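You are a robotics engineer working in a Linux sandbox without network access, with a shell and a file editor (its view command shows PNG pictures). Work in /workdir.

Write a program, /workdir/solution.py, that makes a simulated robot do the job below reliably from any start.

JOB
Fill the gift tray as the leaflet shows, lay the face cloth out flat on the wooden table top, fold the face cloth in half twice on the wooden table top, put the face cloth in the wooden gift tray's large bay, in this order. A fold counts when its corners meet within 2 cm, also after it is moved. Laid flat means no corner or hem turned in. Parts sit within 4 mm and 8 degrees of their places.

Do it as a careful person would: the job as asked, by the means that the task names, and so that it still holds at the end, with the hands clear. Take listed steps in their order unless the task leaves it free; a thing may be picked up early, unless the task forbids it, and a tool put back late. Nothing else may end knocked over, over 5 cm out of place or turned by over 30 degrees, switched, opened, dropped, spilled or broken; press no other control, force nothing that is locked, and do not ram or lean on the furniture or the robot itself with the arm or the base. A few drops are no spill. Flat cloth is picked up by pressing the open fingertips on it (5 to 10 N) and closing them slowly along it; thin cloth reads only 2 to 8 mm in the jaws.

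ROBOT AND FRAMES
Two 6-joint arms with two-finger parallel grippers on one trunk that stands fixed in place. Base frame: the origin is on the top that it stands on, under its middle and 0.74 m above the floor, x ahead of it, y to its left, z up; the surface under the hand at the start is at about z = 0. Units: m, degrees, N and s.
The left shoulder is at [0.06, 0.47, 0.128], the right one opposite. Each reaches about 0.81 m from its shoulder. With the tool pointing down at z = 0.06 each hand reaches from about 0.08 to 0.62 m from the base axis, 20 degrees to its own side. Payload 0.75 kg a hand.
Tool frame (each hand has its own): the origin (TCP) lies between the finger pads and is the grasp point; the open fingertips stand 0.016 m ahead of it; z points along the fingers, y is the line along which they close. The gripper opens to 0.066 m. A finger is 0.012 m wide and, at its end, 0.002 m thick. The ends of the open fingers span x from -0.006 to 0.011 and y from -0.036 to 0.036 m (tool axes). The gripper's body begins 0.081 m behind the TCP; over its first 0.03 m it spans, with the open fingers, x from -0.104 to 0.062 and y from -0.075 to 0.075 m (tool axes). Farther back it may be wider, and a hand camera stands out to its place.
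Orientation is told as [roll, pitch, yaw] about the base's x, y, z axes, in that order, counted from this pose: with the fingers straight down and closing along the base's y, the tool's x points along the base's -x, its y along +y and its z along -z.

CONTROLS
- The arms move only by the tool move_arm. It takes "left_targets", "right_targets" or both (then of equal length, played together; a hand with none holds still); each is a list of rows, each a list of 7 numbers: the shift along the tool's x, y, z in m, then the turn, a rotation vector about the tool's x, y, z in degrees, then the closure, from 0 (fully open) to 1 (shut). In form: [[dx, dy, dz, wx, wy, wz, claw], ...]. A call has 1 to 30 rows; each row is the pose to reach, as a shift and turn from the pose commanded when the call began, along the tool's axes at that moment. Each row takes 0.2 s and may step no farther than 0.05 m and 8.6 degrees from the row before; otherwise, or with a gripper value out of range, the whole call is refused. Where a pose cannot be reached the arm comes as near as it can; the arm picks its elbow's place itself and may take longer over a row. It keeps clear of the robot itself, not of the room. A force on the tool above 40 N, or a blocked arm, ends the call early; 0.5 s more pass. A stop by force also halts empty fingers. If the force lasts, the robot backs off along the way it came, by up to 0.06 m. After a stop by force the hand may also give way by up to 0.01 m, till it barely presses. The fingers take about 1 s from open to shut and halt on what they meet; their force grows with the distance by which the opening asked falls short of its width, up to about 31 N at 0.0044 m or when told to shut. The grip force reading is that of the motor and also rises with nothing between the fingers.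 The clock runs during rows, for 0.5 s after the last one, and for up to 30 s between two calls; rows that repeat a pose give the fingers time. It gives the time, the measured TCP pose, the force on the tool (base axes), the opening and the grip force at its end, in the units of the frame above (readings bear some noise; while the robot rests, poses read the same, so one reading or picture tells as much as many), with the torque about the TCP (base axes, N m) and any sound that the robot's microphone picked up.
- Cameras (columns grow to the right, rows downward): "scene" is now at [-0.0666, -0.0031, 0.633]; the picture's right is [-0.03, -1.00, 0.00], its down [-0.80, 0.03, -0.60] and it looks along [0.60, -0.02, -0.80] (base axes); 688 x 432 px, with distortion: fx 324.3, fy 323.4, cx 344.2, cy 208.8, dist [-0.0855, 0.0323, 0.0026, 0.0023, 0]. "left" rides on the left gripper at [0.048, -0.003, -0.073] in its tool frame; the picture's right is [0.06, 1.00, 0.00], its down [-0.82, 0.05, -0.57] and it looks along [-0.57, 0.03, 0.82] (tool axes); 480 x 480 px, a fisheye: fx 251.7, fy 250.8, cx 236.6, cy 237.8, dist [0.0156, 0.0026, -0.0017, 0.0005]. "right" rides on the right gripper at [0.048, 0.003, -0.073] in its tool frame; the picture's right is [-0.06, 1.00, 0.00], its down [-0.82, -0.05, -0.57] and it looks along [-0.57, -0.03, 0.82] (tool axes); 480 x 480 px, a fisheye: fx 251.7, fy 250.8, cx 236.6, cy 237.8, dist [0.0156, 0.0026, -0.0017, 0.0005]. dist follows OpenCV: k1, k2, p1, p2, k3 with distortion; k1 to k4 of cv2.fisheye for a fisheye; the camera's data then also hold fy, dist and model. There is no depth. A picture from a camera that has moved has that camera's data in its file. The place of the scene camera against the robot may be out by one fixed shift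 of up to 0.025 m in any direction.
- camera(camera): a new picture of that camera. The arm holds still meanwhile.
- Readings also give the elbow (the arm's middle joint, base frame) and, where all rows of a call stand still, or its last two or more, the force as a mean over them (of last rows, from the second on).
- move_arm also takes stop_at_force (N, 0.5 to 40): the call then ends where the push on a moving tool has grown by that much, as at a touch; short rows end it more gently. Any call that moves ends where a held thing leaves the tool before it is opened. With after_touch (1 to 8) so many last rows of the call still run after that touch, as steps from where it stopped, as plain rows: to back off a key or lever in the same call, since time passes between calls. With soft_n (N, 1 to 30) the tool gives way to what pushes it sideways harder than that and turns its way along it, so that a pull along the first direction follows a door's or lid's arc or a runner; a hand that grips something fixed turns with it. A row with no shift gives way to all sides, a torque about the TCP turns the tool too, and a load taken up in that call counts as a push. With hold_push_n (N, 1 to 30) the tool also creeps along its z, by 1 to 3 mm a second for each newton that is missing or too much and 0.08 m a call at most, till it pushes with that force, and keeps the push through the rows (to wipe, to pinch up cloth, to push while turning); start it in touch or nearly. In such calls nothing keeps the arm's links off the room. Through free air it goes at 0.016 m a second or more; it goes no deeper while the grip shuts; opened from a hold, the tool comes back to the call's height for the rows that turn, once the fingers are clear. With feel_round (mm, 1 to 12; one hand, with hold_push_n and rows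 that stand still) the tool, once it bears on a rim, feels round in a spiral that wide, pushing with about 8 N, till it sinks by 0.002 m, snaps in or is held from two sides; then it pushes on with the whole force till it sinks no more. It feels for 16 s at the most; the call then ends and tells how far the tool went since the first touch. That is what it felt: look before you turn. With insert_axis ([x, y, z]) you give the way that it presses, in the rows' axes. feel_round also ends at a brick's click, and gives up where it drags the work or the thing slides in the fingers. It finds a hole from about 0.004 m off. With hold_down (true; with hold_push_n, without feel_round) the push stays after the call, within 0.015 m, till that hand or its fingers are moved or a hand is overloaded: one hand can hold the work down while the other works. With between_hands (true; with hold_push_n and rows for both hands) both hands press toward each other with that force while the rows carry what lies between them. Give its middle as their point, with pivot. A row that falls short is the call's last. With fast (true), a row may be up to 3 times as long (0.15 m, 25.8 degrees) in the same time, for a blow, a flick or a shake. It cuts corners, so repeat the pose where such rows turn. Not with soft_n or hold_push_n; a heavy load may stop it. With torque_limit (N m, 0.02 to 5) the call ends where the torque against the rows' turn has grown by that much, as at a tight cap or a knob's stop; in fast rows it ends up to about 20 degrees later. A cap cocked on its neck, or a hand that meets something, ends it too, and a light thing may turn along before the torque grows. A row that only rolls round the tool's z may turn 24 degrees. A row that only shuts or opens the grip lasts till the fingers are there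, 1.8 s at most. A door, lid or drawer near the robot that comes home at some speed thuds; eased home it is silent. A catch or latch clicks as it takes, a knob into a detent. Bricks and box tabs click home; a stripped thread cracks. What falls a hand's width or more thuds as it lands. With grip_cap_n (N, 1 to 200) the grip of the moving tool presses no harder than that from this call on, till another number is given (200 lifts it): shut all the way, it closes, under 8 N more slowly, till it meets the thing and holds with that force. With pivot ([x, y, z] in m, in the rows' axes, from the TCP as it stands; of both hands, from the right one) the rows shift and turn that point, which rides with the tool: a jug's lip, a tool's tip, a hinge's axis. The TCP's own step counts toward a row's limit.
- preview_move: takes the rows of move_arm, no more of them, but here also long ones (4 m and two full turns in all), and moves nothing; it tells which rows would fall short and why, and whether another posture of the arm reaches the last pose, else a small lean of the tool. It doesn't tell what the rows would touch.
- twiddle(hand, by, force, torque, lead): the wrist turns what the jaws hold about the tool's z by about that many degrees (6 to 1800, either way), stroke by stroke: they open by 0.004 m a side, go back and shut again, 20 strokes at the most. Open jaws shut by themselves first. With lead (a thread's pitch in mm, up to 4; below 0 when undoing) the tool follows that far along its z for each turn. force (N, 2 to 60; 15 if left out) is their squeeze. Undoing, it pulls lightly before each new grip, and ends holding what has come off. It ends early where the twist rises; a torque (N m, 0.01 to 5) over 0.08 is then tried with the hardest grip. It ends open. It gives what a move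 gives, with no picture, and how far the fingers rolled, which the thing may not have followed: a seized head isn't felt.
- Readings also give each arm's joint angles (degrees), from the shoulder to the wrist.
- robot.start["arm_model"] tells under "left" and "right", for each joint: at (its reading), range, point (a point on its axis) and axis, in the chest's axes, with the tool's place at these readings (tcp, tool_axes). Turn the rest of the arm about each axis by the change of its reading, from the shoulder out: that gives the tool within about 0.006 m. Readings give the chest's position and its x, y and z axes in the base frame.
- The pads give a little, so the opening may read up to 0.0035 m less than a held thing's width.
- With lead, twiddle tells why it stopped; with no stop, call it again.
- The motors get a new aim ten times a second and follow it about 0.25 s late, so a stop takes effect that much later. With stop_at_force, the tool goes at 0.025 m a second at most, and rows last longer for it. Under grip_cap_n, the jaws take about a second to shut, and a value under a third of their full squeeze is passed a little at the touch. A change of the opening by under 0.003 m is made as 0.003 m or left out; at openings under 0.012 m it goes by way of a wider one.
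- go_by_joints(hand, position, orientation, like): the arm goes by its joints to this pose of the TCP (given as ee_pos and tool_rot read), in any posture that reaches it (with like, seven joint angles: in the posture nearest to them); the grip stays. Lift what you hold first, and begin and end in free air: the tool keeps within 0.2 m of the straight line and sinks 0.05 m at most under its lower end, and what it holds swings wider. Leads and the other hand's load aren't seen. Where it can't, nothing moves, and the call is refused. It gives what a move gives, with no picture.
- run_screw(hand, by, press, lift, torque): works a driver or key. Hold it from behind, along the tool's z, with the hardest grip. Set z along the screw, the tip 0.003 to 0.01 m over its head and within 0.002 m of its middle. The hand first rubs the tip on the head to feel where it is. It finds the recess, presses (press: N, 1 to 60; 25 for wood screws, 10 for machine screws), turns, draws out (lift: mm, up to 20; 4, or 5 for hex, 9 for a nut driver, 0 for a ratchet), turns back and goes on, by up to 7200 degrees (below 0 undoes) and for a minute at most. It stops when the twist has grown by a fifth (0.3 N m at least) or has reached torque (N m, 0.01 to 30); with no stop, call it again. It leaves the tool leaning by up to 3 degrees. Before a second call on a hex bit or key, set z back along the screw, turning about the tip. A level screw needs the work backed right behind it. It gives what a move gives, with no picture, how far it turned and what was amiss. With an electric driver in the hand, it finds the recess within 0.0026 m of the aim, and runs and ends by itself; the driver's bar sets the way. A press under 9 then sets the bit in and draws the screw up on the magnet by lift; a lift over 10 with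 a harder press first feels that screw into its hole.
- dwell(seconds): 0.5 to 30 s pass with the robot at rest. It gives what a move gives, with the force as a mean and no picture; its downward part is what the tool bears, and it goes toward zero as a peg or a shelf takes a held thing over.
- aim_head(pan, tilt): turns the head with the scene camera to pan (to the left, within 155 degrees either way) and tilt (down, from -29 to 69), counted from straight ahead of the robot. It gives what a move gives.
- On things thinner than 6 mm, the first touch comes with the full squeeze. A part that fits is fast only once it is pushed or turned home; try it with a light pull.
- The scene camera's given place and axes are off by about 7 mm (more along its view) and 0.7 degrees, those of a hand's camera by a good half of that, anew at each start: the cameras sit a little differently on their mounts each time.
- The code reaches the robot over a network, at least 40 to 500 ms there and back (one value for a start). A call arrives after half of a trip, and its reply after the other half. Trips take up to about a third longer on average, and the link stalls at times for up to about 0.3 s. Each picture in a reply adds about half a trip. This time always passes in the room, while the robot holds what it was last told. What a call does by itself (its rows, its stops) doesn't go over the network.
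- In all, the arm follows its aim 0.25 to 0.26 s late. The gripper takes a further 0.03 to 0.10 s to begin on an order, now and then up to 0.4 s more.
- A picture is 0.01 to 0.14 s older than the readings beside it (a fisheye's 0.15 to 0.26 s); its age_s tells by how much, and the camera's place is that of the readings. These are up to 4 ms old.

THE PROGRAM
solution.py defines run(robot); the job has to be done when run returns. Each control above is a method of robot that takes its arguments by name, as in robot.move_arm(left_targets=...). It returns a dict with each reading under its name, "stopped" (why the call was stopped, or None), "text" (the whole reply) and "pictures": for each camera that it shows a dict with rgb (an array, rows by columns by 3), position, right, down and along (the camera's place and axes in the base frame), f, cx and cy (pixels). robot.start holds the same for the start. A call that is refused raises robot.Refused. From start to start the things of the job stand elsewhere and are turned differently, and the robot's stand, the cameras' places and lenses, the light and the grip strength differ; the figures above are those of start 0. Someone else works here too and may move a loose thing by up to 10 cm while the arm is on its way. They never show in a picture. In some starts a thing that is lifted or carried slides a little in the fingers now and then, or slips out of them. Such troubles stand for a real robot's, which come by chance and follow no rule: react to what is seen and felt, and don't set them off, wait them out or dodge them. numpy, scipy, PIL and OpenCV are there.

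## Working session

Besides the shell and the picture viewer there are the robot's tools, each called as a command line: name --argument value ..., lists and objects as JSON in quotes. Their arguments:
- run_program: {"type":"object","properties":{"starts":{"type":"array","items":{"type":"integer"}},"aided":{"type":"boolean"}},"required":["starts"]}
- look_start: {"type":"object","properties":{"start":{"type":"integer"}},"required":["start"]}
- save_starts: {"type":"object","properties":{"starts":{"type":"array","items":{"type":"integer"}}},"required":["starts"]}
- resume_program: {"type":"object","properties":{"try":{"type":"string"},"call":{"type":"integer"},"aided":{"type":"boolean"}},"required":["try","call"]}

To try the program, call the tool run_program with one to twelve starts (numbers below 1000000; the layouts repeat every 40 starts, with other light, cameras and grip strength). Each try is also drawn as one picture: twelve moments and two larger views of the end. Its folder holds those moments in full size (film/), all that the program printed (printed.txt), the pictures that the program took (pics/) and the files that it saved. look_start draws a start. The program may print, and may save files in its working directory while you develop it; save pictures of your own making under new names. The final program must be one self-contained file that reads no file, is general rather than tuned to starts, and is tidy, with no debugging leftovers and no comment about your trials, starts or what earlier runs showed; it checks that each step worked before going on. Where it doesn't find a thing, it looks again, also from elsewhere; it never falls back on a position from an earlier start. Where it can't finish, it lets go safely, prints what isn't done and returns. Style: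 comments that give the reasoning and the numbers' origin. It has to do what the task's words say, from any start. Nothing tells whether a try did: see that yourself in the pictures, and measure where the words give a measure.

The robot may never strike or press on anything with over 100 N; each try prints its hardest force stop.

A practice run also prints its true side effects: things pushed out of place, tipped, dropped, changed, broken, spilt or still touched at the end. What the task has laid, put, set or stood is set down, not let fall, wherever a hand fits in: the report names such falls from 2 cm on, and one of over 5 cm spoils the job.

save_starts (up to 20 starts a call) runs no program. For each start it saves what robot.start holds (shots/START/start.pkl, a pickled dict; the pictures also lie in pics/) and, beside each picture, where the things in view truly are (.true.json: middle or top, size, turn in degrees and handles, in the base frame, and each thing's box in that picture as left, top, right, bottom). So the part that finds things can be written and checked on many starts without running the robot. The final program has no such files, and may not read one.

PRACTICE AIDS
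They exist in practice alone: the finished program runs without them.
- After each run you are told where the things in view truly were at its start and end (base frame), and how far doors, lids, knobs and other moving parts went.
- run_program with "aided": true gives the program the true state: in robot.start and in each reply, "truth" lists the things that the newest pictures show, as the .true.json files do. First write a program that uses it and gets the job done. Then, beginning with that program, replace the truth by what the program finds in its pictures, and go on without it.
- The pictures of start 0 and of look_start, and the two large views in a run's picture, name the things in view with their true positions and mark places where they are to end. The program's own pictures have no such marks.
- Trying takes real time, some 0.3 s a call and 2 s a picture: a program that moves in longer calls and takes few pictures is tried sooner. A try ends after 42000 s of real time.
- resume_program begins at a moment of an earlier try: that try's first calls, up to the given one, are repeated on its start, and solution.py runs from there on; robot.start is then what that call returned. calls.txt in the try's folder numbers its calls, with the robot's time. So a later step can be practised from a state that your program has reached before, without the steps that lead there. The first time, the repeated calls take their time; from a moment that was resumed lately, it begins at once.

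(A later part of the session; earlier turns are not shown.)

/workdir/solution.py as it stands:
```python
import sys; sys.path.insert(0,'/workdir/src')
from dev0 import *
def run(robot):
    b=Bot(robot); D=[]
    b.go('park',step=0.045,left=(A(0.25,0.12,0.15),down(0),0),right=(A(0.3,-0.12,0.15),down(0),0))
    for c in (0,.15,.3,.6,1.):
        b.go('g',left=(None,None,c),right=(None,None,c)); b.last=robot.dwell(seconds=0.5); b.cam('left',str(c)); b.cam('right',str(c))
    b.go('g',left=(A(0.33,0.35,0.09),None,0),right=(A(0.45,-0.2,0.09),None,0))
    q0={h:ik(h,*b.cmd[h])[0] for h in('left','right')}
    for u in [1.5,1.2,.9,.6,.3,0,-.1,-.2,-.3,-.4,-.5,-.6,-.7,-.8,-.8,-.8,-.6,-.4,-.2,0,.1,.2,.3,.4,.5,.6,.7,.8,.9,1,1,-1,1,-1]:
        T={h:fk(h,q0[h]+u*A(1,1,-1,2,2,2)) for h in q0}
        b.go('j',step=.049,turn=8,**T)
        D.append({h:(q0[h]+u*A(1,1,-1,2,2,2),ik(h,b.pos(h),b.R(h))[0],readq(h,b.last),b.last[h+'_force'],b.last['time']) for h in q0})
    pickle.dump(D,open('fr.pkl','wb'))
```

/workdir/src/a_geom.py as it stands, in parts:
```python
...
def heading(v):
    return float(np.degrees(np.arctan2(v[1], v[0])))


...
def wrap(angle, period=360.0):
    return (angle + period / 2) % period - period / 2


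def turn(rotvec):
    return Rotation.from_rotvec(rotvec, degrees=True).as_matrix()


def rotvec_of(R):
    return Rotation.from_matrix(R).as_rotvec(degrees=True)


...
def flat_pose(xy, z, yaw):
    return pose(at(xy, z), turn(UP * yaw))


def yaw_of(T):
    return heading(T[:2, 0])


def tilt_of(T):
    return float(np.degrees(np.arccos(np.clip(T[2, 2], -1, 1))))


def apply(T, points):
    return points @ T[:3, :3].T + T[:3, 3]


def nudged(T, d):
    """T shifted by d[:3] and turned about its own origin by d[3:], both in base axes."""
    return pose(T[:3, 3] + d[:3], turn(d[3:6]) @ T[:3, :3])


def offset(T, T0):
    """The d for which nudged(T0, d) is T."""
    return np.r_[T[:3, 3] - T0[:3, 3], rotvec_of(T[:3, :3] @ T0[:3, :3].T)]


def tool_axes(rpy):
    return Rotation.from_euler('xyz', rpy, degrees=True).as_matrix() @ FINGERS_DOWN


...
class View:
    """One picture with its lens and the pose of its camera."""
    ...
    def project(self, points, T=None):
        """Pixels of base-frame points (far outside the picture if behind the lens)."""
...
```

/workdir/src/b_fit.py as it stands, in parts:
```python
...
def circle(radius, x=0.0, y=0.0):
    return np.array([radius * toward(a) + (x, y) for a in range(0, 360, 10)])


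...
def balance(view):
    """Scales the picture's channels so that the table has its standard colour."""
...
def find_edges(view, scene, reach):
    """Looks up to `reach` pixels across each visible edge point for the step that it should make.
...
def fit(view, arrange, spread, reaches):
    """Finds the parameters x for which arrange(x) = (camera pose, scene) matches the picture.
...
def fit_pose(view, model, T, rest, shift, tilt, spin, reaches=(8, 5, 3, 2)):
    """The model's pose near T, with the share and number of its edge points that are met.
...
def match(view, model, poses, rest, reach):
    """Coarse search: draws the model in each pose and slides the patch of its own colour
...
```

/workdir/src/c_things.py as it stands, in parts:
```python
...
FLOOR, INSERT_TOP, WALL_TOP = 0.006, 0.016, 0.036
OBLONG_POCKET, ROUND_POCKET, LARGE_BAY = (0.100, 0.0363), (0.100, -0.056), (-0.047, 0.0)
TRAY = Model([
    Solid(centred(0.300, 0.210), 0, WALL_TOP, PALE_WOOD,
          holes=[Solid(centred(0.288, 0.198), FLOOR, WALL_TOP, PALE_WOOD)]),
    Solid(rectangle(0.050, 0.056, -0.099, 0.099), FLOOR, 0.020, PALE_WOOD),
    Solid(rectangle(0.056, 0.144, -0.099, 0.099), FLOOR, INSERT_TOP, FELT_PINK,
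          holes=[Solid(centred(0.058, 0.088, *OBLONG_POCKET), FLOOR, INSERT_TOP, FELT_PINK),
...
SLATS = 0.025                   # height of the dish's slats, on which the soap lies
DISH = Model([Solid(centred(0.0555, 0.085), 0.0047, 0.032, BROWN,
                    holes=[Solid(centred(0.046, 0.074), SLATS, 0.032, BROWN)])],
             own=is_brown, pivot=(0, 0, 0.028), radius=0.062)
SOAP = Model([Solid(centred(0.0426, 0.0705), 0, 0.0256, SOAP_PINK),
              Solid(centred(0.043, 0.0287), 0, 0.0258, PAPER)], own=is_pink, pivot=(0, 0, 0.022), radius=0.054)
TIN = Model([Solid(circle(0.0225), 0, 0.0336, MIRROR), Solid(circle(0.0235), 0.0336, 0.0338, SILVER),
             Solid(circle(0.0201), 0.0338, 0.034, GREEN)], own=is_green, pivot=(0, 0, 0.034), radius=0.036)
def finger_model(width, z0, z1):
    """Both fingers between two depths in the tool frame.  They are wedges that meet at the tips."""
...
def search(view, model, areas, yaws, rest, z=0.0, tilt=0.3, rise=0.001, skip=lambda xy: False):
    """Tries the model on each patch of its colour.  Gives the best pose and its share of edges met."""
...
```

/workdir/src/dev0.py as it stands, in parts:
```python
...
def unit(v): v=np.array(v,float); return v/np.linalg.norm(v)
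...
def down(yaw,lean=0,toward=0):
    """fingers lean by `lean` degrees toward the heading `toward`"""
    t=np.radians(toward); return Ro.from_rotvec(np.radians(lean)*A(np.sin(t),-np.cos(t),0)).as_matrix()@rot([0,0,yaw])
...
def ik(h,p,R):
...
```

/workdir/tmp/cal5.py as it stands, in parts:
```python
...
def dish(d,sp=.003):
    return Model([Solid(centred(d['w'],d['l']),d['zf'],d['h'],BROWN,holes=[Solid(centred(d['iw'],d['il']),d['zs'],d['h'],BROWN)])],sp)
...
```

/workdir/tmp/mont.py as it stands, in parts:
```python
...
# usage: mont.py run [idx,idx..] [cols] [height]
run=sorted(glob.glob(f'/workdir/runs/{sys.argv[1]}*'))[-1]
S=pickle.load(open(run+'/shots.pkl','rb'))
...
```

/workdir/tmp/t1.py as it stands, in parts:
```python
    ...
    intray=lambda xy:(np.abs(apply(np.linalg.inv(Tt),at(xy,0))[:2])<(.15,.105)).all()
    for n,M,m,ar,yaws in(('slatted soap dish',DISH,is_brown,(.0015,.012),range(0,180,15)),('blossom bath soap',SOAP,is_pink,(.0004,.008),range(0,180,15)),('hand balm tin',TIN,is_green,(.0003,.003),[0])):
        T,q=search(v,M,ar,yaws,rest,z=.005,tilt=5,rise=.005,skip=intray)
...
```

View /workdir/tmp/m.png

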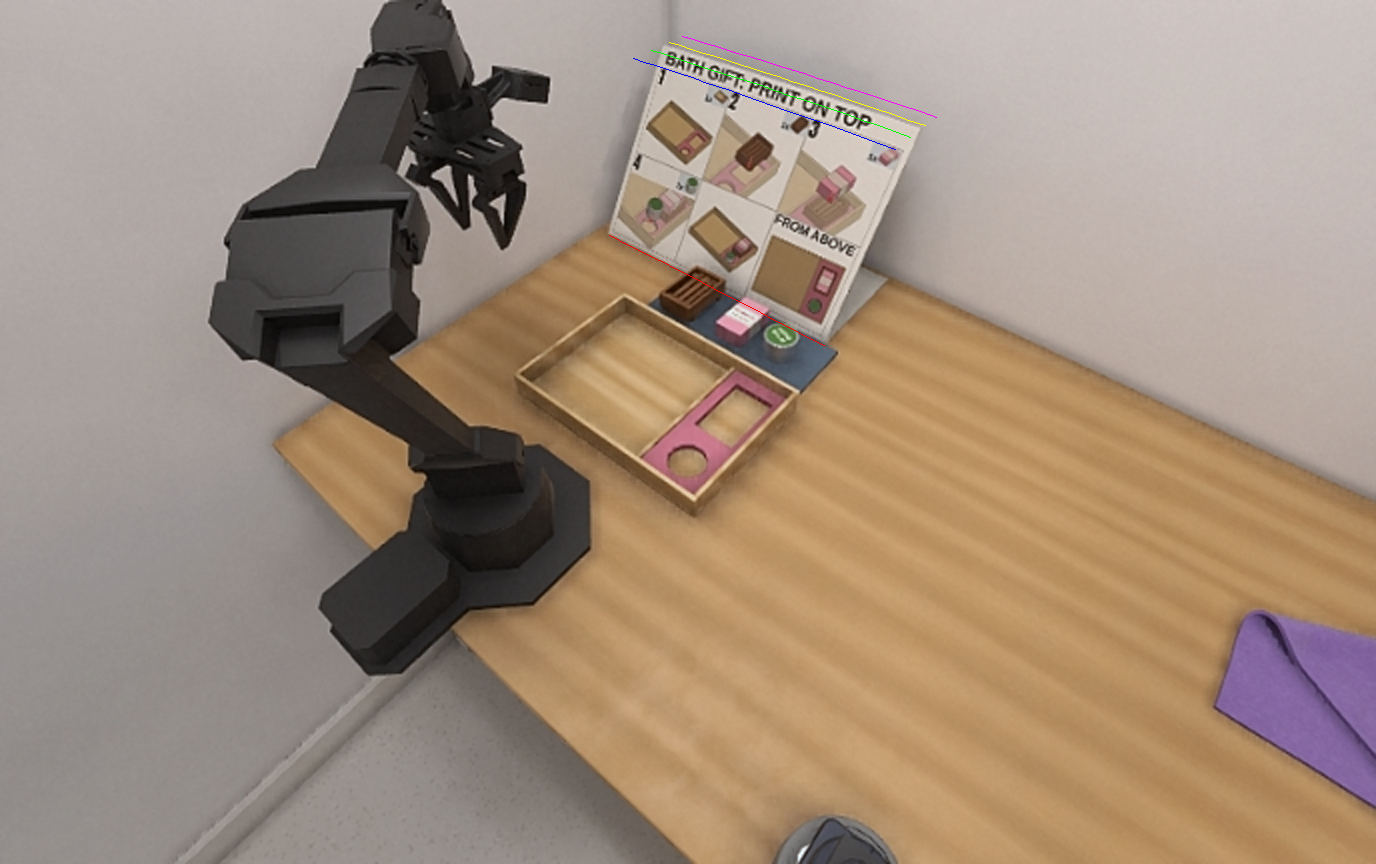

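```bash
cd /workdir
cat > src/d_arm.py <<'EOF'
from c_things import *
# ----------------------------------------------------------------------------
# The arms.  All planning is done in true poses; an Arm turns them into commands,
# allowing for its joints' zero errors, their sag and their friction.
# ----------------------------------------------------------------------------
UPPER_ARM, FOREARM, HAND = vec(0.06, 0, 0.30), 0.30, 0.20       # links, from robot.start["arm_model"]
JOINT_LOW, JOINT_HIGH = vec(-170, -100, 12, -170, -100, -170), vec(170, 68, 172, 170, 122, 170)
WRIST_TO_TOOL = vec([0, 0, 1], [0, 1, 0], [-1, 0, 0])
FRICTION = vec(0.15, 0.5, 0.35, 0.25, 0.25, 0.2)    # degrees that each joint trails its aim, rather less than more
FULL_OPENING = 0.066
FINGERTIP = vec(0.003, 0, 0.016)                    # middle of the fingers' ends, tool frame


class Trouble(Exception):
    """A step can't go on as planned."""


def claw_for(opening):
    return float(np.clip(1 - opening / FULL_OPENING, 0, 1))


def forward(shoulder, q):
    R = turn([0, 0, q[0]]) @ turn([0, q[1], 0])
    p = shoulder + R @ UPPER_ARM
    R = R @ turn([0, q[2] - 90, 0])
    p = p + FOREARM * R[:, 0]
    R = R @ Rotation.from_euler('XYX', q[3:], degrees=True).as_matrix()
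    return pose(p + HAND * R[:, 0], R @ WRIST_TO_TOOL)


def inverse(shoulder, T):
    """Joint angles (elbow up) for a tool pose; beyond reach the arm comes out stretched."""
    w = T[:3, 3] - HAND * T[:3, 2] - shoulder
    upper, d = np.linalg.norm(UPPER_ARM), np.linalg.norm(w)
    rise = np.degrees(np.arcsin(w[2] / d))
    a, b = (np.degrees(np.arccos(np.clip((u * u + d * d - v * v) / (2 * u * d), -1, 1)))
            for u, v in ((upper, FOREARM), (FOREARM, upper)))
    q0, q1 = heading(w), heading(UPPER_ARM[::2]) - rise - a
    q2 = 90 - q1 + b - rise
    M = (turn([0, 0, q0]) @ turn([0, q1 + q2 - 90, 0])).T @ T[:3, :3] @ WRIST_TO_TOOL.T
    wrist = np.arctan2(M[1, 0], -M[2, 0]), np.arccos(np.clip(M[0, 0], -1, 1)), np.arctan2(M[0, 1], M[0, 2])
    return np.r_[q0, q1, q2, np.degrees(wrist)]


class Arm:
    def __init__(self, side, start):
        self.side = side
        self.shoulder = vec(0.06, 0.47 if side == 'left' else -0.47, 0.128)
        self.zero_errors, self.shift = np.zeros(6), np.zeros(3)     # found by calibrate()
        self.sag = np.zeros(6)                                      # learnt from every free move
        self.update(start)
        self.command, self.claw = self.read, claw_for(self.width)
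        self.aim = self.pose
        self.told_mount = np.linalg.inv(self.read) @ View(start['pictures'][side]).told
        self.mount = self.told_mount

    def update(self, reply):
        self.read = pose(reply[self.side + '_ee_pos'], tool_axes(reply[self.side + '_tool_rot']))
        self.width = reply[self.side + '_grip_width']

    def true(self, read):
        return pose(self.shift) @ forward(self.shoulder, inverse(self.shoulder, read) + self.zero_errors)

    @property
    def pose(self):
        return self.true(self.read)

    def joints(self, T):
        """What the joints read when the tool is truly at T."""
        return inverse(self.shoulder, pose(-self.shift) @ T) - self.zero_errors

    def reaches(self, T):
        """An elbow opened to the limit above leaves room for sag; the stretched arm reads 11.3."""
        q = self.joints(T)
        return bool(np.all((q > JOINT_LOW) & (q < JOINT_HIGH)) and q[2] > 24)

    def commands(self, poses):
        """Commands that lead each joint by its friction, in the direction that it has to go."""
        q = inverse(self.shoulder, self.read)
        lead = np.clip(inverse(self.shoulder, self.command) - q - self.sag, -FRICTION, FRICTION)
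        out = []
        for T in poses:
            if not self.reaches(T):
                raise Trouble('the %s hand cannot reach %s' % (self.side, T[:3, 3].round(2)))
            q, before = self.joints(T), q
            lead = np.clip(lead + 4 * (q - before), -FRICTION, FRICTION)
            out.append(forward(self.shoulder, q + self.sag + lead))
        return out

    def learn_sag(self):
        """What a joint at rest in free air trails by beyond its friction is sag."""
        trail = inverse(self.shoulder, self.command) - inverse(self.shoulder, self.read)
        self.sag = np.clip(np.clip(self.sag, trail - FRICTION, trail + FRICTION), -3, 3)

    def fingers(self, tool=None):
        """The fingers as part of a scene: first their tips, then the rest."""
        tool = self.pose if tool is None else tool
        return [(finger_model(self.width, *span), tool) for span in ((-0.025, 0.016), (-0.06, -0.025))]


class Body:
    """The robot: both arms, their moves and the cameras."""

    def __init__(self, robot):
        self.robot = robot
        self.left, self.right = self.arms = Arm('left', robot.start), Arm('right', robot.start)
        self.scene_pose = None
        self.at_rest = True

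    def hear(self, reply):
        for arm in self.arms:
            arm.update(reply)
        return reply

    def move(self, goals, step=0.04, rows=1, touching=False, **options):
        """Runs the arms through their waypoints together.  Gives why the move was stopped, or None.

        goals: {arm: [(pose or None, opening or None), ...]}, None keeping what is.
        """
        paths = {arm: [(arm.aim, arm.claw)] for arm in goals}
        for waypoints in zip(*goals.values()):
            legs = []
            for path, (T, opening) in zip(paths.values(), waypoints):
                T0, claw0 = path[-1]
                legs.append((path, T0, claw0, np.zeros(6) if T is None else offset(T, T0),
                             0 if opening is None else claw_for(opening) - claw0))
            # Rows may be 0.05 m and 8.6 degrees; the margin is for the friction lead.
            n = int(np.ceil(max([rows] + [max(np.linalg.norm(d[:3]) / step, np.linalg.norm(d[3:]) / 6.5) - 1e-6
                                          for _, _, _, d, _ in legs])))
            for path, T0, claw0, d, closing in legs:
                path += [(nudged(T0, d * k / n), claw0 + closing * k / n) for k in range(1, n + 1)]
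        plans = {arm: list(zip(arm.commands([T for T, _ in path[1:]]), path[1:])) for arm, path in paths.items()}
        for first in range(0, len(next(iter(plans.values()))), 30):
            stopped = self.play({arm: plan[first:first + 30] for arm, plan in plans.items()}, options)
            if stopped:
                return stopped
        if not touching and 'hold_push_n' not in options:
            for arm in goals:
                arm.learn_sag()
        return None

    def play(self, plans, options):
        """One call of move_arm.  Rows count from the commanded pose, so that is kept track of."""
        targets = {}
        for arm, plan in plans.items():
            steps = [(np.linalg.inv(arm.command) @ command, claw) for command, (_, claw) in plan]
            targets[arm.side + '_targets'] = [
                np.r_[D[:3, 3], rotvec_of(D[:3, :3]), np.clip(claw, 0, 1)].tolist() for D, claw in steps]
        stopped = self.hear(self.robot.move_arm(**targets, **options))['stopped']
        self.at_rest = False
        for arm, plan in plans.items():
            before = arm.command
            arm.command, (arm.aim, arm.claw) = plan[-1]
            if stopped:
                # A stop leaves the command on its way, level with where the tool has got to.
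                way = [before] + [command for command, _ in plan]
                way = [nudged(a, offset(b, a) * u) for a, b in zip(way, way[1:]) for u in np.linspace(0, 1, 5)]
                arm.command = min(way, key=lambda T: np.linalg.norm(T[:3, 3] - arm.read[:3, 3]))
                if 'left the' in stopped:
                    arm.command = arm.read
                arm.aim = arm.pose
            elif 'hold_push_n' in options:
                # Pressing leaves it about 1 mm a newton beyond the tool.
                z = arm.command[:3, 2]
                depth = z @ (arm.read[:3, 3] - arm.command[:3, 3]) + 0.0011 * options['hold_push_n']
                arm.command, arm.aim = pose(depth * z) @ arm.command, arm.pose
            log('   %s %s aim %s err %s w %.4f %s' % (arm.side[0], len(plan), mm(arm.aim[:3, 3]), mmdeg(offset(arm.pose, plan[-1][1][0])), arm.width, (stopped or '')[:150]))  #dbg
        return stopped

    def go(self, arm, *poses, opening=None, **options):
        return self.move({arm: [(T, opening) for T in poses]}, **options)

    def settle(self, arms, within=0.001, tries=8):
        """Repeats the aims till friction has let the tools get there."""
        for _ in range(tries):
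            gaps = {arm: offset(arm.pose, arm.aim) for arm in arms}
            off = [arm for arm, d in gaps.items() if np.linalg.norm(d[:3]) > within or np.linalg.norm(d[3:]) > 0.8]
            if any(np.linalg.norm(gaps[arm][:3]) > 0.02 for arm in off):
                raise Trouble('an arm is held up')      # pushing on would only press harder
            if not off or self.move({arm: [(None, None)] for arm in off}):
                return

    def grip(self, arm, opening, **options):
        """Moves the fingers alone, so that a tool in touch keeps its push."""
        arm.claw = claw_for(opening)
        self.at_rest = False
        return self.hear(self.robot.move_arm(**{arm.side + '_targets': [[0] * 6 + [arm.claw]]}, **options))['stopped']

    def look(self, arm=None):
        """A balanced picture, from a hand or else the head, with its camera's true pose."""
        if not self.at_rest and arm:        # a hand's picture is up to 0.26 s old
            self.hear(self.robot.dwell(seconds=0.5))
            self.at_rest = True
        name = arm.side if arm else 'scene'
        view = View(self.robot.camera(camera=name)['pictures'][name])
        if arm:
            view.read = view.told @ np.linalg.inv(arm.told_mount)
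            view.tool = arm.true(view.read)
            view.T = view.tool @ arm.mount
        elif self.scene_pose is not None:
            view.T = self.scene_pose
        return balance(view)
EOF
cat > src/e_cal.py <<'EOF'
from d_arm import *
# ----------------------------------------------------------------------------
# Calibration.  Fingers and cameras lie millimetres and degrees from where they
# are read, but the pockets leave little more than 1 mm a side.  The tray, whose
# shape is known, serves as the target for all three cameras.
# ----------------------------------------------------------------------------
HEAD = dict(pan=8, tilt=55)     # shows the tray and the whole free table at once
REST = {'left': pose((0.20, 0.62, 0.24), down(20)), 'right': pose((0.22, -0.50, 0.26), down(0))}


def park(body, *arms):
    """Takes the hands up and aside, out of the head camera's way."""
    goals = {}
    for arm in arms:
        up = arm.aim.copy()
        up[2, 3] = max(up[2, 3], 0.14)
        goals[arm] = [(up if arm.reaches(up) else None, None), (REST[arm.side], None)]
    body.move(goals)


def find_tray(view, rest=()):
    """The tray's pose by the view's camera pose; that may be well off, so the tray may come out tilted."""
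    T, share = search(view, TRAY, (0.004, 0.03), range(0, 360, 10), list(rest), tilt=4, rise=0.015)
    return T if share > 0.4 else None


def levelled(T):
    return flat_pose(T[:2, 3], 0, yaw_of(T))


def sight_tray(body, arm, tray):
    """One picture of the tray from a hand: the tool's reading and the camera's pose in the tray's frame."""
    view = body.look(arm)
    fingers = arm.fingers(view.tool)
    # The error is mostly a turn of the camera, so the tray is first swung into place about the lens.
    found = match(view, TRAY, [tray], fingers, 45)[0]
    a, b = (unit(apply(T, TRAY.pivot) - view.T[:3, 3]) for T in (found, tray))
    start = nudged(view.T, np.r_[0, 0, 0, np.degrees(np.cross(a, b))])
    _, share, count = fit(view, lambda x: (nudged(start, x), [(TRAY, tray)] + fingers),
                          [0.015] * 3 + [4] * 3, (14, 10, 7, 5, 3, 2, 2))
    log('sight', arm.side, '%.2f' % share, count); keep(view, [(TRAY, tray)] + fingers, 'sight')  #dbg
    return (view.read, np.linalg.inv(tray) @ view.T) if share > 0.45 and count > 80 else None


def find_mount(body, arm):
    """Where the camera sits on its hand, from where it sees the fingertips."""
    view = body.look(arm)
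    fingers = arm.fingers(view.tool)
    x, share, _ = fit(view, lambda x: (view.tool @ nudged(arm.told_mount, np.r_[x, 0, 0, 0]), fingers),
                      [0.005] * 3, (30, 20, 12, 6, 3, 2))
    log('mount', arm.side, mm(x), '%.2f' % share); keep(view, fingers, 'mount')  #dbg
    if share > 0.6:
        arm.mount = nudged(arm.told_mount, np.r_[x, 0, 0, 0])
    return share > 0.6


def solve_errors(body, sightings, tray):
    """Fits the arms' errors and the tray's pose to the sightings.  Gives the latter and the worst misfit."""
    mounts = {arm: arm.mount for arm in body.arms}
    # Per arm: joint zeros, a shift, the camera's turn about the fingertips, its remaining shift.
    spread = np.r_[0.03, 0.03, 2, np.tile([1, 0.5, 0.5, 2.5, 2, 2] + [0.004] * 3 + [0.4] * 3 + [0.0004] * 3, 2)]

    def residuals(z):
        x = z * spread
        placed = nudged(tray, np.r_[x[:2], 0, 0, 0, x[2]])
        out = []
        for arm, e in zip(body.arms, x[3:].reshape(2, -1)):
            arm.zero_errors, arm.shift = e[:6], e[6:9]
            arm.mount = nudged(pose(FINGERTIP), np.r_[e[12:], e[9:12]]) @ pose(-FINGERTIP) @ mounts[arm]
            for read, camera in sightings[arm]:
                # A fit knows best where the tray lies in the picture, so the misfit is taken at the tray.
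                seen = arm.true(read) @ arm.mount @ np.linalg.inv(camera)
                d = offset(seen @ pose(TRAY.pivot), placed @ pose(TRAY.pivot))
                far = np.linalg.norm(camera[:3, 3] - TRAY.pivot) / 0.25
                out.append(d / (far * vec(0.001, 0.001, 0.001, 0.25, 0.25, 0.2)))
        return np.concatenate(out + [z]), placed

    z = least_squares(lambda z: residuals(z)[0], np.zeros(len(spread)), loss='soft_l1', f_scale=2).x
    misfit, tray = residuals(z)
    for arm in body.arms:
        arm.aim = arm.pose
        log('cal', arm.side, arm.zero_errors.round(1), mm(arm.shift), mmdeg(offset(arm.mount, arm.told_mount)))  #dbg
    log('misfit', np.abs(misfit[:-len(z)]).reshape(-1, 6).max(1).round(1), 'tray', mm(tray[:2, 3]), '%.1f' % yaw_of(tray))  #dbg
    return tray, np.abs(misfit[:-len(z)]).max()


def calibrate(body):
    """Finds the true poses of hands and cameras.  Gives the tray's pose."""
    left, right = body.arms
    for pan in (HEAD['pan'], 35, -25):
        body.robot.aim_head(pan=pan, tilt=HEAD['tilt'])
        park(body, left, right)
        body.scene_pose = None
        tray = find_tray(body.look())
        if tray is None:
            continue
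        tray = levelled(tray)
        x, y = apply(tray, TRAY.pivot / 2)[:2]
        # Views from several sides tell the joints' errors apart; the last ones are from where the cloth is folded.
        stations = [(left, (x - 0.02, y, 0.20), down(0)), (left, (x, y + 0.06, 0.17), down(-70)),
                    (left, (x - 0.03, y - 0.03, 0.15), down(0, 15)), (left, (x, y - 0.12, 0.17), down(60)),
                    (left, (0.26, 0.10, 0.16), down(70)), (right, (0.40, -0.14, 0.20), down(95, 15, 95)),
                    (right, (0.27, 0.04, 0.17), down(85, 15, 85)), (right, (0.18, -0.16, 0.22), down(60, 10, 60))]
        sightings, mounted = {left: [], right: []}, set()
        for arm, p, R in stations:
            if arm is right and not np.allclose(left.aim, REST['left']):
                park(body, left)
            if not arm.reaches(pose(p, R)):
                continue
            body.go(arm, pose(p, R), opening=FULL_OPENING)
            if arm not in mounted and find_mount(body, arm):
                mounted.add(arm)
            sighting = sight_tray(body, arm, tray)
            sightings[arm] += [sighting] if sighting else []
        park(body, left, right)
        if len(mounted) < 2 or len(sightings[left]) < 3 or len(sightings[right]) < 2:
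            continue
        tray, misfit = solve_errors(body, sightings, tray)
        body.robot.aim_head(**HEAD)
        view = body.look()
        seen = find_tray(view)
        # A large misfit, or a tray that isn't where the head sees it, means that it was moved meanwhile.
        if seen is not None and misfit < 6 and np.linalg.norm(seen[:2, 3] - tray[:2, 3]) < 0.045:
            start = tray @ np.linalg.inv(seen) @ view.T
            fit(view, lambda x: (nudged(start, x), [(TRAY, tray)]), [0.01] * 3 + [1] * 3, (3, 2, 2))
            body.scene_pose = view.T
            log('scene cam', mmdeg(offset(view.T, view.told))); keep(view, [(TRAY, tray)], 'scene')  #dbg
            return tray
    raise Trouble('the gift tray was not found')
EOF
cat > src/f_parts.py <<'EOF'
from e_cal import *
# ----------------------------------------------------------------------------
# Filling the tray, in the leaflet's order: the dish into the oblong pocket, the
# soap onto the dish, the tin into the round pocket, all with their tops up.
# ----------------------------------------------------------------------------
LEAN = 15           # the hand leans back from the leaflet, which stands right behind the parts
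GRIP_DEPTH = 0.012  # fingertips below a part's top: they stay clear of the rim that it goes into
GRIP_FORCE = 14     # some twenty times a part's weight, and gentle on the soap
CARRY_HEIGHT = 0.055    # of a part's foot: just over the tray's walls and the other parts


class Part:
    def __init__(self, name, model, width, height, areas, spot, seat, rim):
        self.name, self.model, self.width, self.height = name, model, width, height
        self.areas = areas                          # of its colour patch, m2
        self.spot, self.seat, self.rim = spot, seat, rim    # its place in the tray; heights of floor and rim there
        self.round = model is TIN
        self.pose = None                            # where it was seen last


class Filler:
    def __init__(self, body, tray):
        self.body, self.arm, self.tray = body, body.left, tray
        self.dish, self.soap, self.tin = self.parts = [
            Part('soap dish', DISH, 0.0555, 0.032, (0.001, 0.014), OBLONG_POCKET, FLOOR, INSERT_TOP),
            Part('soap', SOAP, 0.043, 0.026, (0.0004, 0.008), OBLONG_POCKET, FLOOR + SLATS, FLOOR + 0.032),
            Part('tin', TIN, 0.046, 0.034, (0.0003, 0.003), ROUND_POCKET, FLOOR, INSERT_TOP)]

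    # ---- seeing ----

    def others(self, part=None):
        return [(TRAY, self.tray)] + [(p.model, p.pose) for p in self.parts if p is not part and p.pose is not None]

    def track_tray(self, view, extra):
        """Brings the tray's pose up to date, as this very camera sees it."""
        rest = self.others()[1:] + extra
        T, share, count = fit_pose(view, TRAY, self.tray, rest, 0.003, 0.4, 1, (6, 4, 2, 2))
        log('   tray %.2f %d' % (share, count), mmdeg(offset(T, self.tray)))  #dbg
        if share < 0.4 or count < 40:
            return False
        for part in self.parts:
            if self.in_place(part):
                part.pose = T @ np.linalg.inv(self.tray) @ part.pose
        self.tray = T
        return True

    def place_of(self, part, near):
        """The part's pose in its place, turned as little as may be from the pose `near`."""
        base = self.tray @ pose(at(part.spot, part.seat))
        if part is self.soap and self.in_place(self.dish):
            seen = np.linalg.inv(self.tray) @ self.dish.pose
            base = self.tray @ flat_pose(seen[:2, 3], part.seat, yaw_of(seen))
        spin = yaw_of(np.linalg.inv(base) @ near)
        return base @ pose(np.zeros(3), turn(UP * (spin if part.round else 180 * round(spin / 180))))

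    def in_place(self, part):
        """Seated, with a margin to the 4 mm and 8 degrees that are allowed."""
        if part.pose is None:
            return False
        d = offset(part.pose, self.place_of(part, part.pose))
        return np.linalg.norm(d[:2]) < 0.0032 and abs(d[2]) < 0.0025 and np.linalg.norm(d[3:]) < 5

    def find(self, view, part, extra=()):
        T, share = search(view, part.model, part.areas, [0] if part.round else range(0, 180, 15),
                          self.others(part) + list(extra), z=0.006, tilt=6, rise=0.008)
        log('find', part.name, '%.2f' % share, None if T is None else mm(T[:3, 3]))  #dbg
        return T if share > 0.45 and -0.015 < T[2, 3] < 0.055 else None

    def survey(self):
        """Looks for the tray and the parts that are not yet in it, with the head."""
        park(self.body, self.arm)
        view = self.body.look()
        _, share, _ = fit_pose(view, TRAY, self.tray, self.others()[1:], 0.001, 0.1, 0.3, (2,))
        if share < 0.5:
            found = find_tray(view)
            if found is not None:
                moved = levelled(found) @ np.linalg.inv(self.tray)
                for part in [p for p in self.parts if self.in_place(p)]:
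                    part.pose = moved @ part.pose
                self.tray = levelled(found)
        for part in [p for p in self.parts if not self.in_place(p)]:
            part.pose = None
            part.pose = self.find(view, part)

    def follow(self, view, part, guess, reach):
        """Fits the part near where it should be.  None if it isn't there."""
        rest = self.others(part) + self.arm.fingers(view.tool)
        best = fit_pose(view, part.model, guess, rest, 0.004, 4, 4)
        if best[1] < 0.6:
            spins = [0] if part.round else [0, -12, 12]
            start = match(view, part.model, [guess @ pose(np.zeros(3), turn(UP * a)) for a in spins], rest, reach)[0]
            best = max(best, fit_pose(view, part.model, start, rest, 0.008, 8, 8, (14, 10, 6, 4, 2, 2)),
                       key=lambda result: result[1])
        log('   see', part.name, '%.2f %d' % best[1:], mmdeg(offset(best[0], guess)), 'tilt %.1f' % tilt_of(best[0])); keep(view, [(part.model, best[0])] + rest, part.name, (0, 1))  #dbg
        return best[0] if best[1] > 0.45 and best[2] > 20 else None

    # ---- picking ----

    def clearance(self, tool, opening, part):
        """Least gap between the fingers and the things around."""
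        points = apply(tool, finger_model(opening, -0.025, 0.016).points)
        return min((apply(np.linalg.inv(T), points) @ s.normals.T - s.levels).max(1).min()
                   for model, T in self.others(part) for s in model.solids[:1])

    def choose_grip(self, part, opening):
        """The tool's pose in the part's frame: across its width, where the fingers have room."""
        outward = heading(part.pose[:3, 3] - self.arm.shoulder)
        grips = []
        for spin in range(0, 360, 15) if part.round else (90, 270):
            for lean in (LEAN, 25, 5):
                grip = pose(UP * (part.height - GRIP_DEPTH), down(spin, lean, spin)) @ pose(-FINGERTIP)
                tool = part.pose @ grip
                if all(self.arm.reaches(pose(UP * z) @ tool) for z in (0, 0.08)):
                    awkward = abs(wrap(heading(-tool[:2, 0]) - outward / 2)) + 4 * abs(lean - LEAN)
                    grips.append((min(self.clearance(tool, opening, part), 0.006) - 0.00004 * awkward, grip))
        if not grips:
            raise Trouble('the %s is out of reach' % part.name)
        return max(grips, key=lambda g: g[0])[1]

    def travel(self, T, height, **options):
        """Up to `height` (of the TCP), across, and down to T."""
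        here = self.arm.aim
        return self.body.go(self.arm, pose(UP * max(0, height - here[2, 3])) @ here,
                            pose(UP * max(0, height - T[2, 3])) @ T, T, **options)

    def pick(self, part):
        """Takes the part.  Gives its pose in the tool frame, or None if it wasn't there to be taken."""
        body, arm = self.body, self.arm
        opening = min(part.width + 0.012, FULL_OPENING)
        # Look from 6 cm above, then with the fingertips just over its top, till it lies between them.
        rise = 0.065
        for _ in range(6):
            if rise > 0.05:
                grip = self.choose_grip(part, opening)
                self.travel(pose(UP * rise) @ part.pose @ grip, 0.10, opening=opening)
            else:
                body.go(arm, pose(rise * part.pose[:3, 2]) @ part.pose @ grip)
                body.settle([arm])
            view = body.look(arm)
            before, part.pose = part.pose, self.follow(view, part, part.pose, 30)
            if part.pose is None:
                part.pose, rise = self.find(view, part, arm.fingers(view.tool)), 0.065
                if part.pose is None:
                    return None
                continue
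            d = offset(part.pose @ grip, before @ grip)
            if rise < 0.05 and np.linalg.norm(d[:3]) < 0.003 and np.linalg.norm(d[3:]) < 5:
                break
            if np.linalg.norm(d[:3]) < 0.02:
                grip, rise = self.choose_grip(part, opening) if rise > 0.05 else grip, GRIP_DEPTH + 0.012
        else:
            return None
        stopped = body.go(arm, part.pose @ grip, step=0.005, stop_at_force=8)
        if not stopped or np.linalg.norm(offset(arm.pose, part.pose @ grip)[:3]) < 0.004:
            body.grip(arm, 0, grip_cap_n=GRIP_FORCE)
            if self.holds(part):
                held, part.pose = np.linalg.inv(arm.pose) @ part.pose, None
                held[1, 3] -= apply(held, UP * (part.height - GRIP_DEPTH))[1]   # the jaws have centred it
                return held
        self.let_go(part)
        return None

    def holds(self, part):
        return abs(self.arm.width - part.width + 0.001) < 0.004     # the pads give, so it reads a little less

    def let_go(self, part):
        self.body.grip(self.arm, max(part.width + 0.011, self.arm.width))
        self.body.go(self.arm, pose(UP * 0.05) @ self.arm.pose, step=0.012)

    # ---- placing ----

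    def see_held(self, part, held):
        """The held part and the tray in one picture, so that the camera's own errors drop out."""
        if not self.holds(part):
            return None
        view = self.body.look(self.arm)
        T = self.follow(view, part, view.tool @ held, 40)
        if T is not None:
            held = np.linalg.inv(view.tool) @ T
        self.tray_seen = self.track_tray(view, [(part.model, view.tool @ held)] + self.arm.fingers(view.tool))
        return held

    def put(self, part, held):
        """Sets the held part into its place and lets go."""
        body, arm = self.body, self.arm
        # It is turned so that the hand ends up facing ahead, as near as the part's symmetry allows.
        ahead = pose(np.zeros(3), down(0, LEAN)) @ held

        def tool_at(z):
            return pose(UP * (z - part.seat)) @ self.place_of(part, ahead) @ np.linalg.inv(held)

        over = CARRY_HEIGHT + 0.01 * (part is not self.dish)
        self.travel(tool_at(over), tool_at(over)[2, 3], step=0.025)
        hover = part.rim + 0.004
        z = over
        for _ in range(14):
            held = self.see_held(part, held)
            if held is None:
                return
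            d = offset(arm.pose @ held, self.place_of(part, arm.pose @ held))
            log('put', part.name, mmdeg(d))  #dbg
            lined_up = self.tray_seen and np.linalg.norm(d[:2]) < 0.0008 and np.linalg.norm(d[3:]) < 1.5
            if d[2] < 0.002 and z < hover and np.linalg.norm(d[:2]) < 0.003:
                break
            if z == hover and lined_up:
                # Down till it stands; the aim lies 2 mm lower to make sure of the touch.
                z = part.seat - 0.002
                body.go(arm, tool_at(z), step=0.0025, stop_at_force=5, touching=True)
            else:
                z = hover if self.tray_seen else over
                body.go(arm, tool_at(z), step=0.012)
                body.settle([arm], 0.0006)
        else:
            body.go(arm, pose(-UP * 0.06) @ arm.aim, step=0.004, stop_at_force=5, touching=True)
        part.pose = arm.pose @ held
        self.let_go(part)
        view = body.look(arm)
        self.track_tray(view, arm.fingers(view.tool))
        part.pose = self.follow(view, part, part.pose, 30)

    def fill(self):
        self.survey()
        for part in self.parts:
            for _ in range(6):
                if part.pose is None:
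                    self.survey()
                if self.in_place(part):
                    break
                held = None if part.pose is None else self.pick(part)
                if held is not None:
                    self.put(part, held)
                    log('RESULT', part.name, None if part.pose is None else mmdeg(offset(part.pose, self.place_of(part, part.pose))))  #dbg
            if not self.in_place(part):
                raise Trouble('the %s is not in its place' % part.name)
EOF
cat > src/dbgtools.py <<'EOF'
"""Development only: logging and overlays."""
import time, pickle
_f=None; _t0=time.time(); KEPT=[]; STATE={'calls':0,'time':0,'truth':{}}
def log(*a):
    global _f
    if _f is None: _f=open('log.txt','w')
    print('%3d %5.1f'%(STATE['calls'],STATE['time']),*a,file=_f,flush=True)
def mm(v): return '['+' '.join('%.1f'%(1000*x) for x in v)+']'
def mmdeg(d): return mm(d[:3])+'('+' '.join('%.1f'%x for x in d[3:])+')'
def keep(view,scene,tag,fitted=(0,),marks=()):
    im=np.clip(view.rgb,0,255).astype(np.uint8)[:,:,::-1].copy(); k=2
    im=cv2.resize(im,None,fx=k,fy=k,interpolation=cv2.INTER_CUBIC)
    pt=lambda a:tuple(int(round(((q+.5)*k-.5)*16)) for q in a)
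    for w in (fitted if scene else ()):
        P,n,f,wt=find_edges(view,[scene[w]]+scene[:w]+scene[w+1:],2); u=view.project(apply(scene[w][1],P))
        for a,b in zip(u,f):
            g=np.linalg.norm(a-b); cv2.circle(im,pt(a),20,(0,0,255) if np.isnan(g) else (0,255,0) if g<1 else (0,255,255),-1,cv2.LINE_AA,4)
    for i,P in enumerate(marks):
        for a in view.project(np.atleast_2d(P)): cv2.circle(im,pt(a),36,[(0,255,0),(0,0,255),(255,255,0),(0,255,255)][i%4],-1,cv2.LINE_AA,4)
    if view.fisheye: im=cv2.rotate(im,cv2.ROTATE_180)
    KEPT.append(tag); cv2.imwrite('k%03d_%s.jpg'%(STATE['calls'],tag.replace(' ','')),im,[1,88])
class Spy:
    def __init__(s,robot): s._r=robot; s.start=robot.start; s.Refused=robot.Refused; s._see(robot.start)
    def _see(s,r):
        STATE['time']=r.get('time',STATE['time']); STATE['reply']=r
        for t in r.get('truth') or []: STATE['truth'][t['name']]=t
    def __getattr__(s,n):
        f=getattr(s._r,n)
        def g(**k):
            r=f(**k); STATE['calls']+=1; s._see(r); return r
        return g
def checkpoint(name,*objs):
    body=objs[0]; r=body.robot; body.robot=None; pickle.dump((STATE['calls'],objs),open('cp_%s.pkl'%name,'wb')); body.robot=r; log('CHECKPOINT',name)
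def restore(robot,path):
    n,objs=pickle.load(open('/workdir/runs/'+path,'rb')); objs[0].robot=Spy(robot); STATE['calls']=n; return objs
def truth(name):
    return STATE['truth'].get(name)
EOF
cat > build.py <<'EOF'
"""python3 build.py dev [main.py] | final : joins src/[a-z]_*.py into solution.py"""
import sys,glob,re
mode=sys.argv[1]; out=[]
files=sorted(glob.glob('/workdir/src/[a-z]_*.py'))
for f in files:
    lines=[l for l in open(f).read().split('\n') if not re.match(r'from [a-z]_\w+ import \*',l)]
    if mode=='final': lines=[l for l in lines if not l.rstrip().endswith('#dbg')]
    out.append('\n'.join(lines).strip('\n'))
if mode=='dev':
    out.append(open('/workdir/src/dbgtools.py').read())
    open('/workdir/src/prog.py','w').write('\n\n\n'.join(out)+'\n')
    main=open(sys.argv[2]).read() if len(sys.argv)>2 else 'import prog\ndef run(robot):\n    prog.run(Spy(robot))\n'
    open('/workdir/solution.py','w').write("import sys; sys.path.insert(0,'/workdir/src'); sys.dont_write_bytecode=True\nfrom prog import *\n"+main)
else: open('/workdir/solution.py','w').write('\n\n\n'.join(out)+'\n')
EOF
cat > tmp/main_parts.py <<'EOF'
def run(robot):
    body=Body(Spy(robot)); tray=calibrate(body); checkpoint('cal',body,tray)
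    t=truth('wooden gift tray'); log('TRUE tray',t['centre'],t['yaw'])
    f=Filler(body,tray); f.fill(); park(body,body.left); checkpoint('filled',body,f); body.look()
EOF
cat > tmp/ks.py <<'EOF'
import sys,glob,cv2,numpy as np,os
# ks.py run pattern[,pattern] cols H [crop x0,y0,x1,y1 as fractions]
run=sorted(glob.glob(f'/workdir/runs/{sys.argv[1]}*'))[-1]; fs=[f for p in sys.argv[2].split(',') for f in sorted(glob.glob(f'{run}/k*{p}*.jpg'))]
cols=int(sys.argv[3]); H=int(sys.argv[4]); ims=[]
for f in fs[:24]:
    im=cv2.imread(f); h,w=im.shape[:2]
    c=eval(sys.argv[5]) if len(sys.argv)>5 and w!=h else eval(sys.argv[6]) if len(sys.argv)>6 and w==h else (0,0,1,1)
    im=im[int(c[1]*h):int(c[3]*h),int(c[0]*w):int(c[2]*w)]
    k=H/max(im.shape[:2]); im=cv2.resize(im,None,fx=k,fy=k,interpolation=cv2.INTER_AREA); o=np.zeros((H,H,3),np.uint8); o[:im.shape[0],:im.shape[1]]=im[:H,:H]
    cv2.putText(o,os.path.basename(f)[1:-4],(4,16),0,.55,(0,255,255),2); ims.append(o)
while len(ims)%cols: ims.append(np.zeros_like(ims[0]))
cv2.imwrite('/workdir/tmp/m.png',np.vstack([np.hstack(ims[i:i+cols]) for i in range(0,len(ims),cols)]))
EOF
python3 build.py dev tmp/main_parts.py && cd src && python3 -c "
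from prog import *
import dev0
sh=vec(.06,.47,.128); T=pose((.4,.3,.1),down(30,15,10)); q=inverse(sh,T); print(q,dev0.ik('left',T[:3,3],T[:3,:3]),offset(forward(sh,q),T))
print(inverse(sh,pose((.9,.47,-.072),down(0))), inverse(sh,pose((.66,.47,-.072),down(0))))
print(np.allclose(down(30,15,10),dev0.down(30,15,10)))"; grep -h -i "left the" ../runs/0*/log.txt | head -1
```

```text
[-31.7695   2.0671 114.1337  12.4416  53.1534 -68.3215] (array([-31.7695,   2.0671, 114.1337,  12.4416,  53.1534, -68.3215]), np.float64(0.37796448697758284)) [-0.  0. -0.  0.  0.  0.]
[ 0.     78.6901 11.3099  0.     90.      0.    ] [ 0.     70.739  27.3706  0.     81.8904  0.    ]
True
pinch      t=67.6 w=209 l cmd [0.4335 0.0829 0.0165] p [0.4338 0.0793 0.0177] [0.5, -0.8, -90.2] F [-1.5, 0.5, 3.5] w 0.009 7.2 stopped in row 6 (right hand): the held thing left the tool;
```

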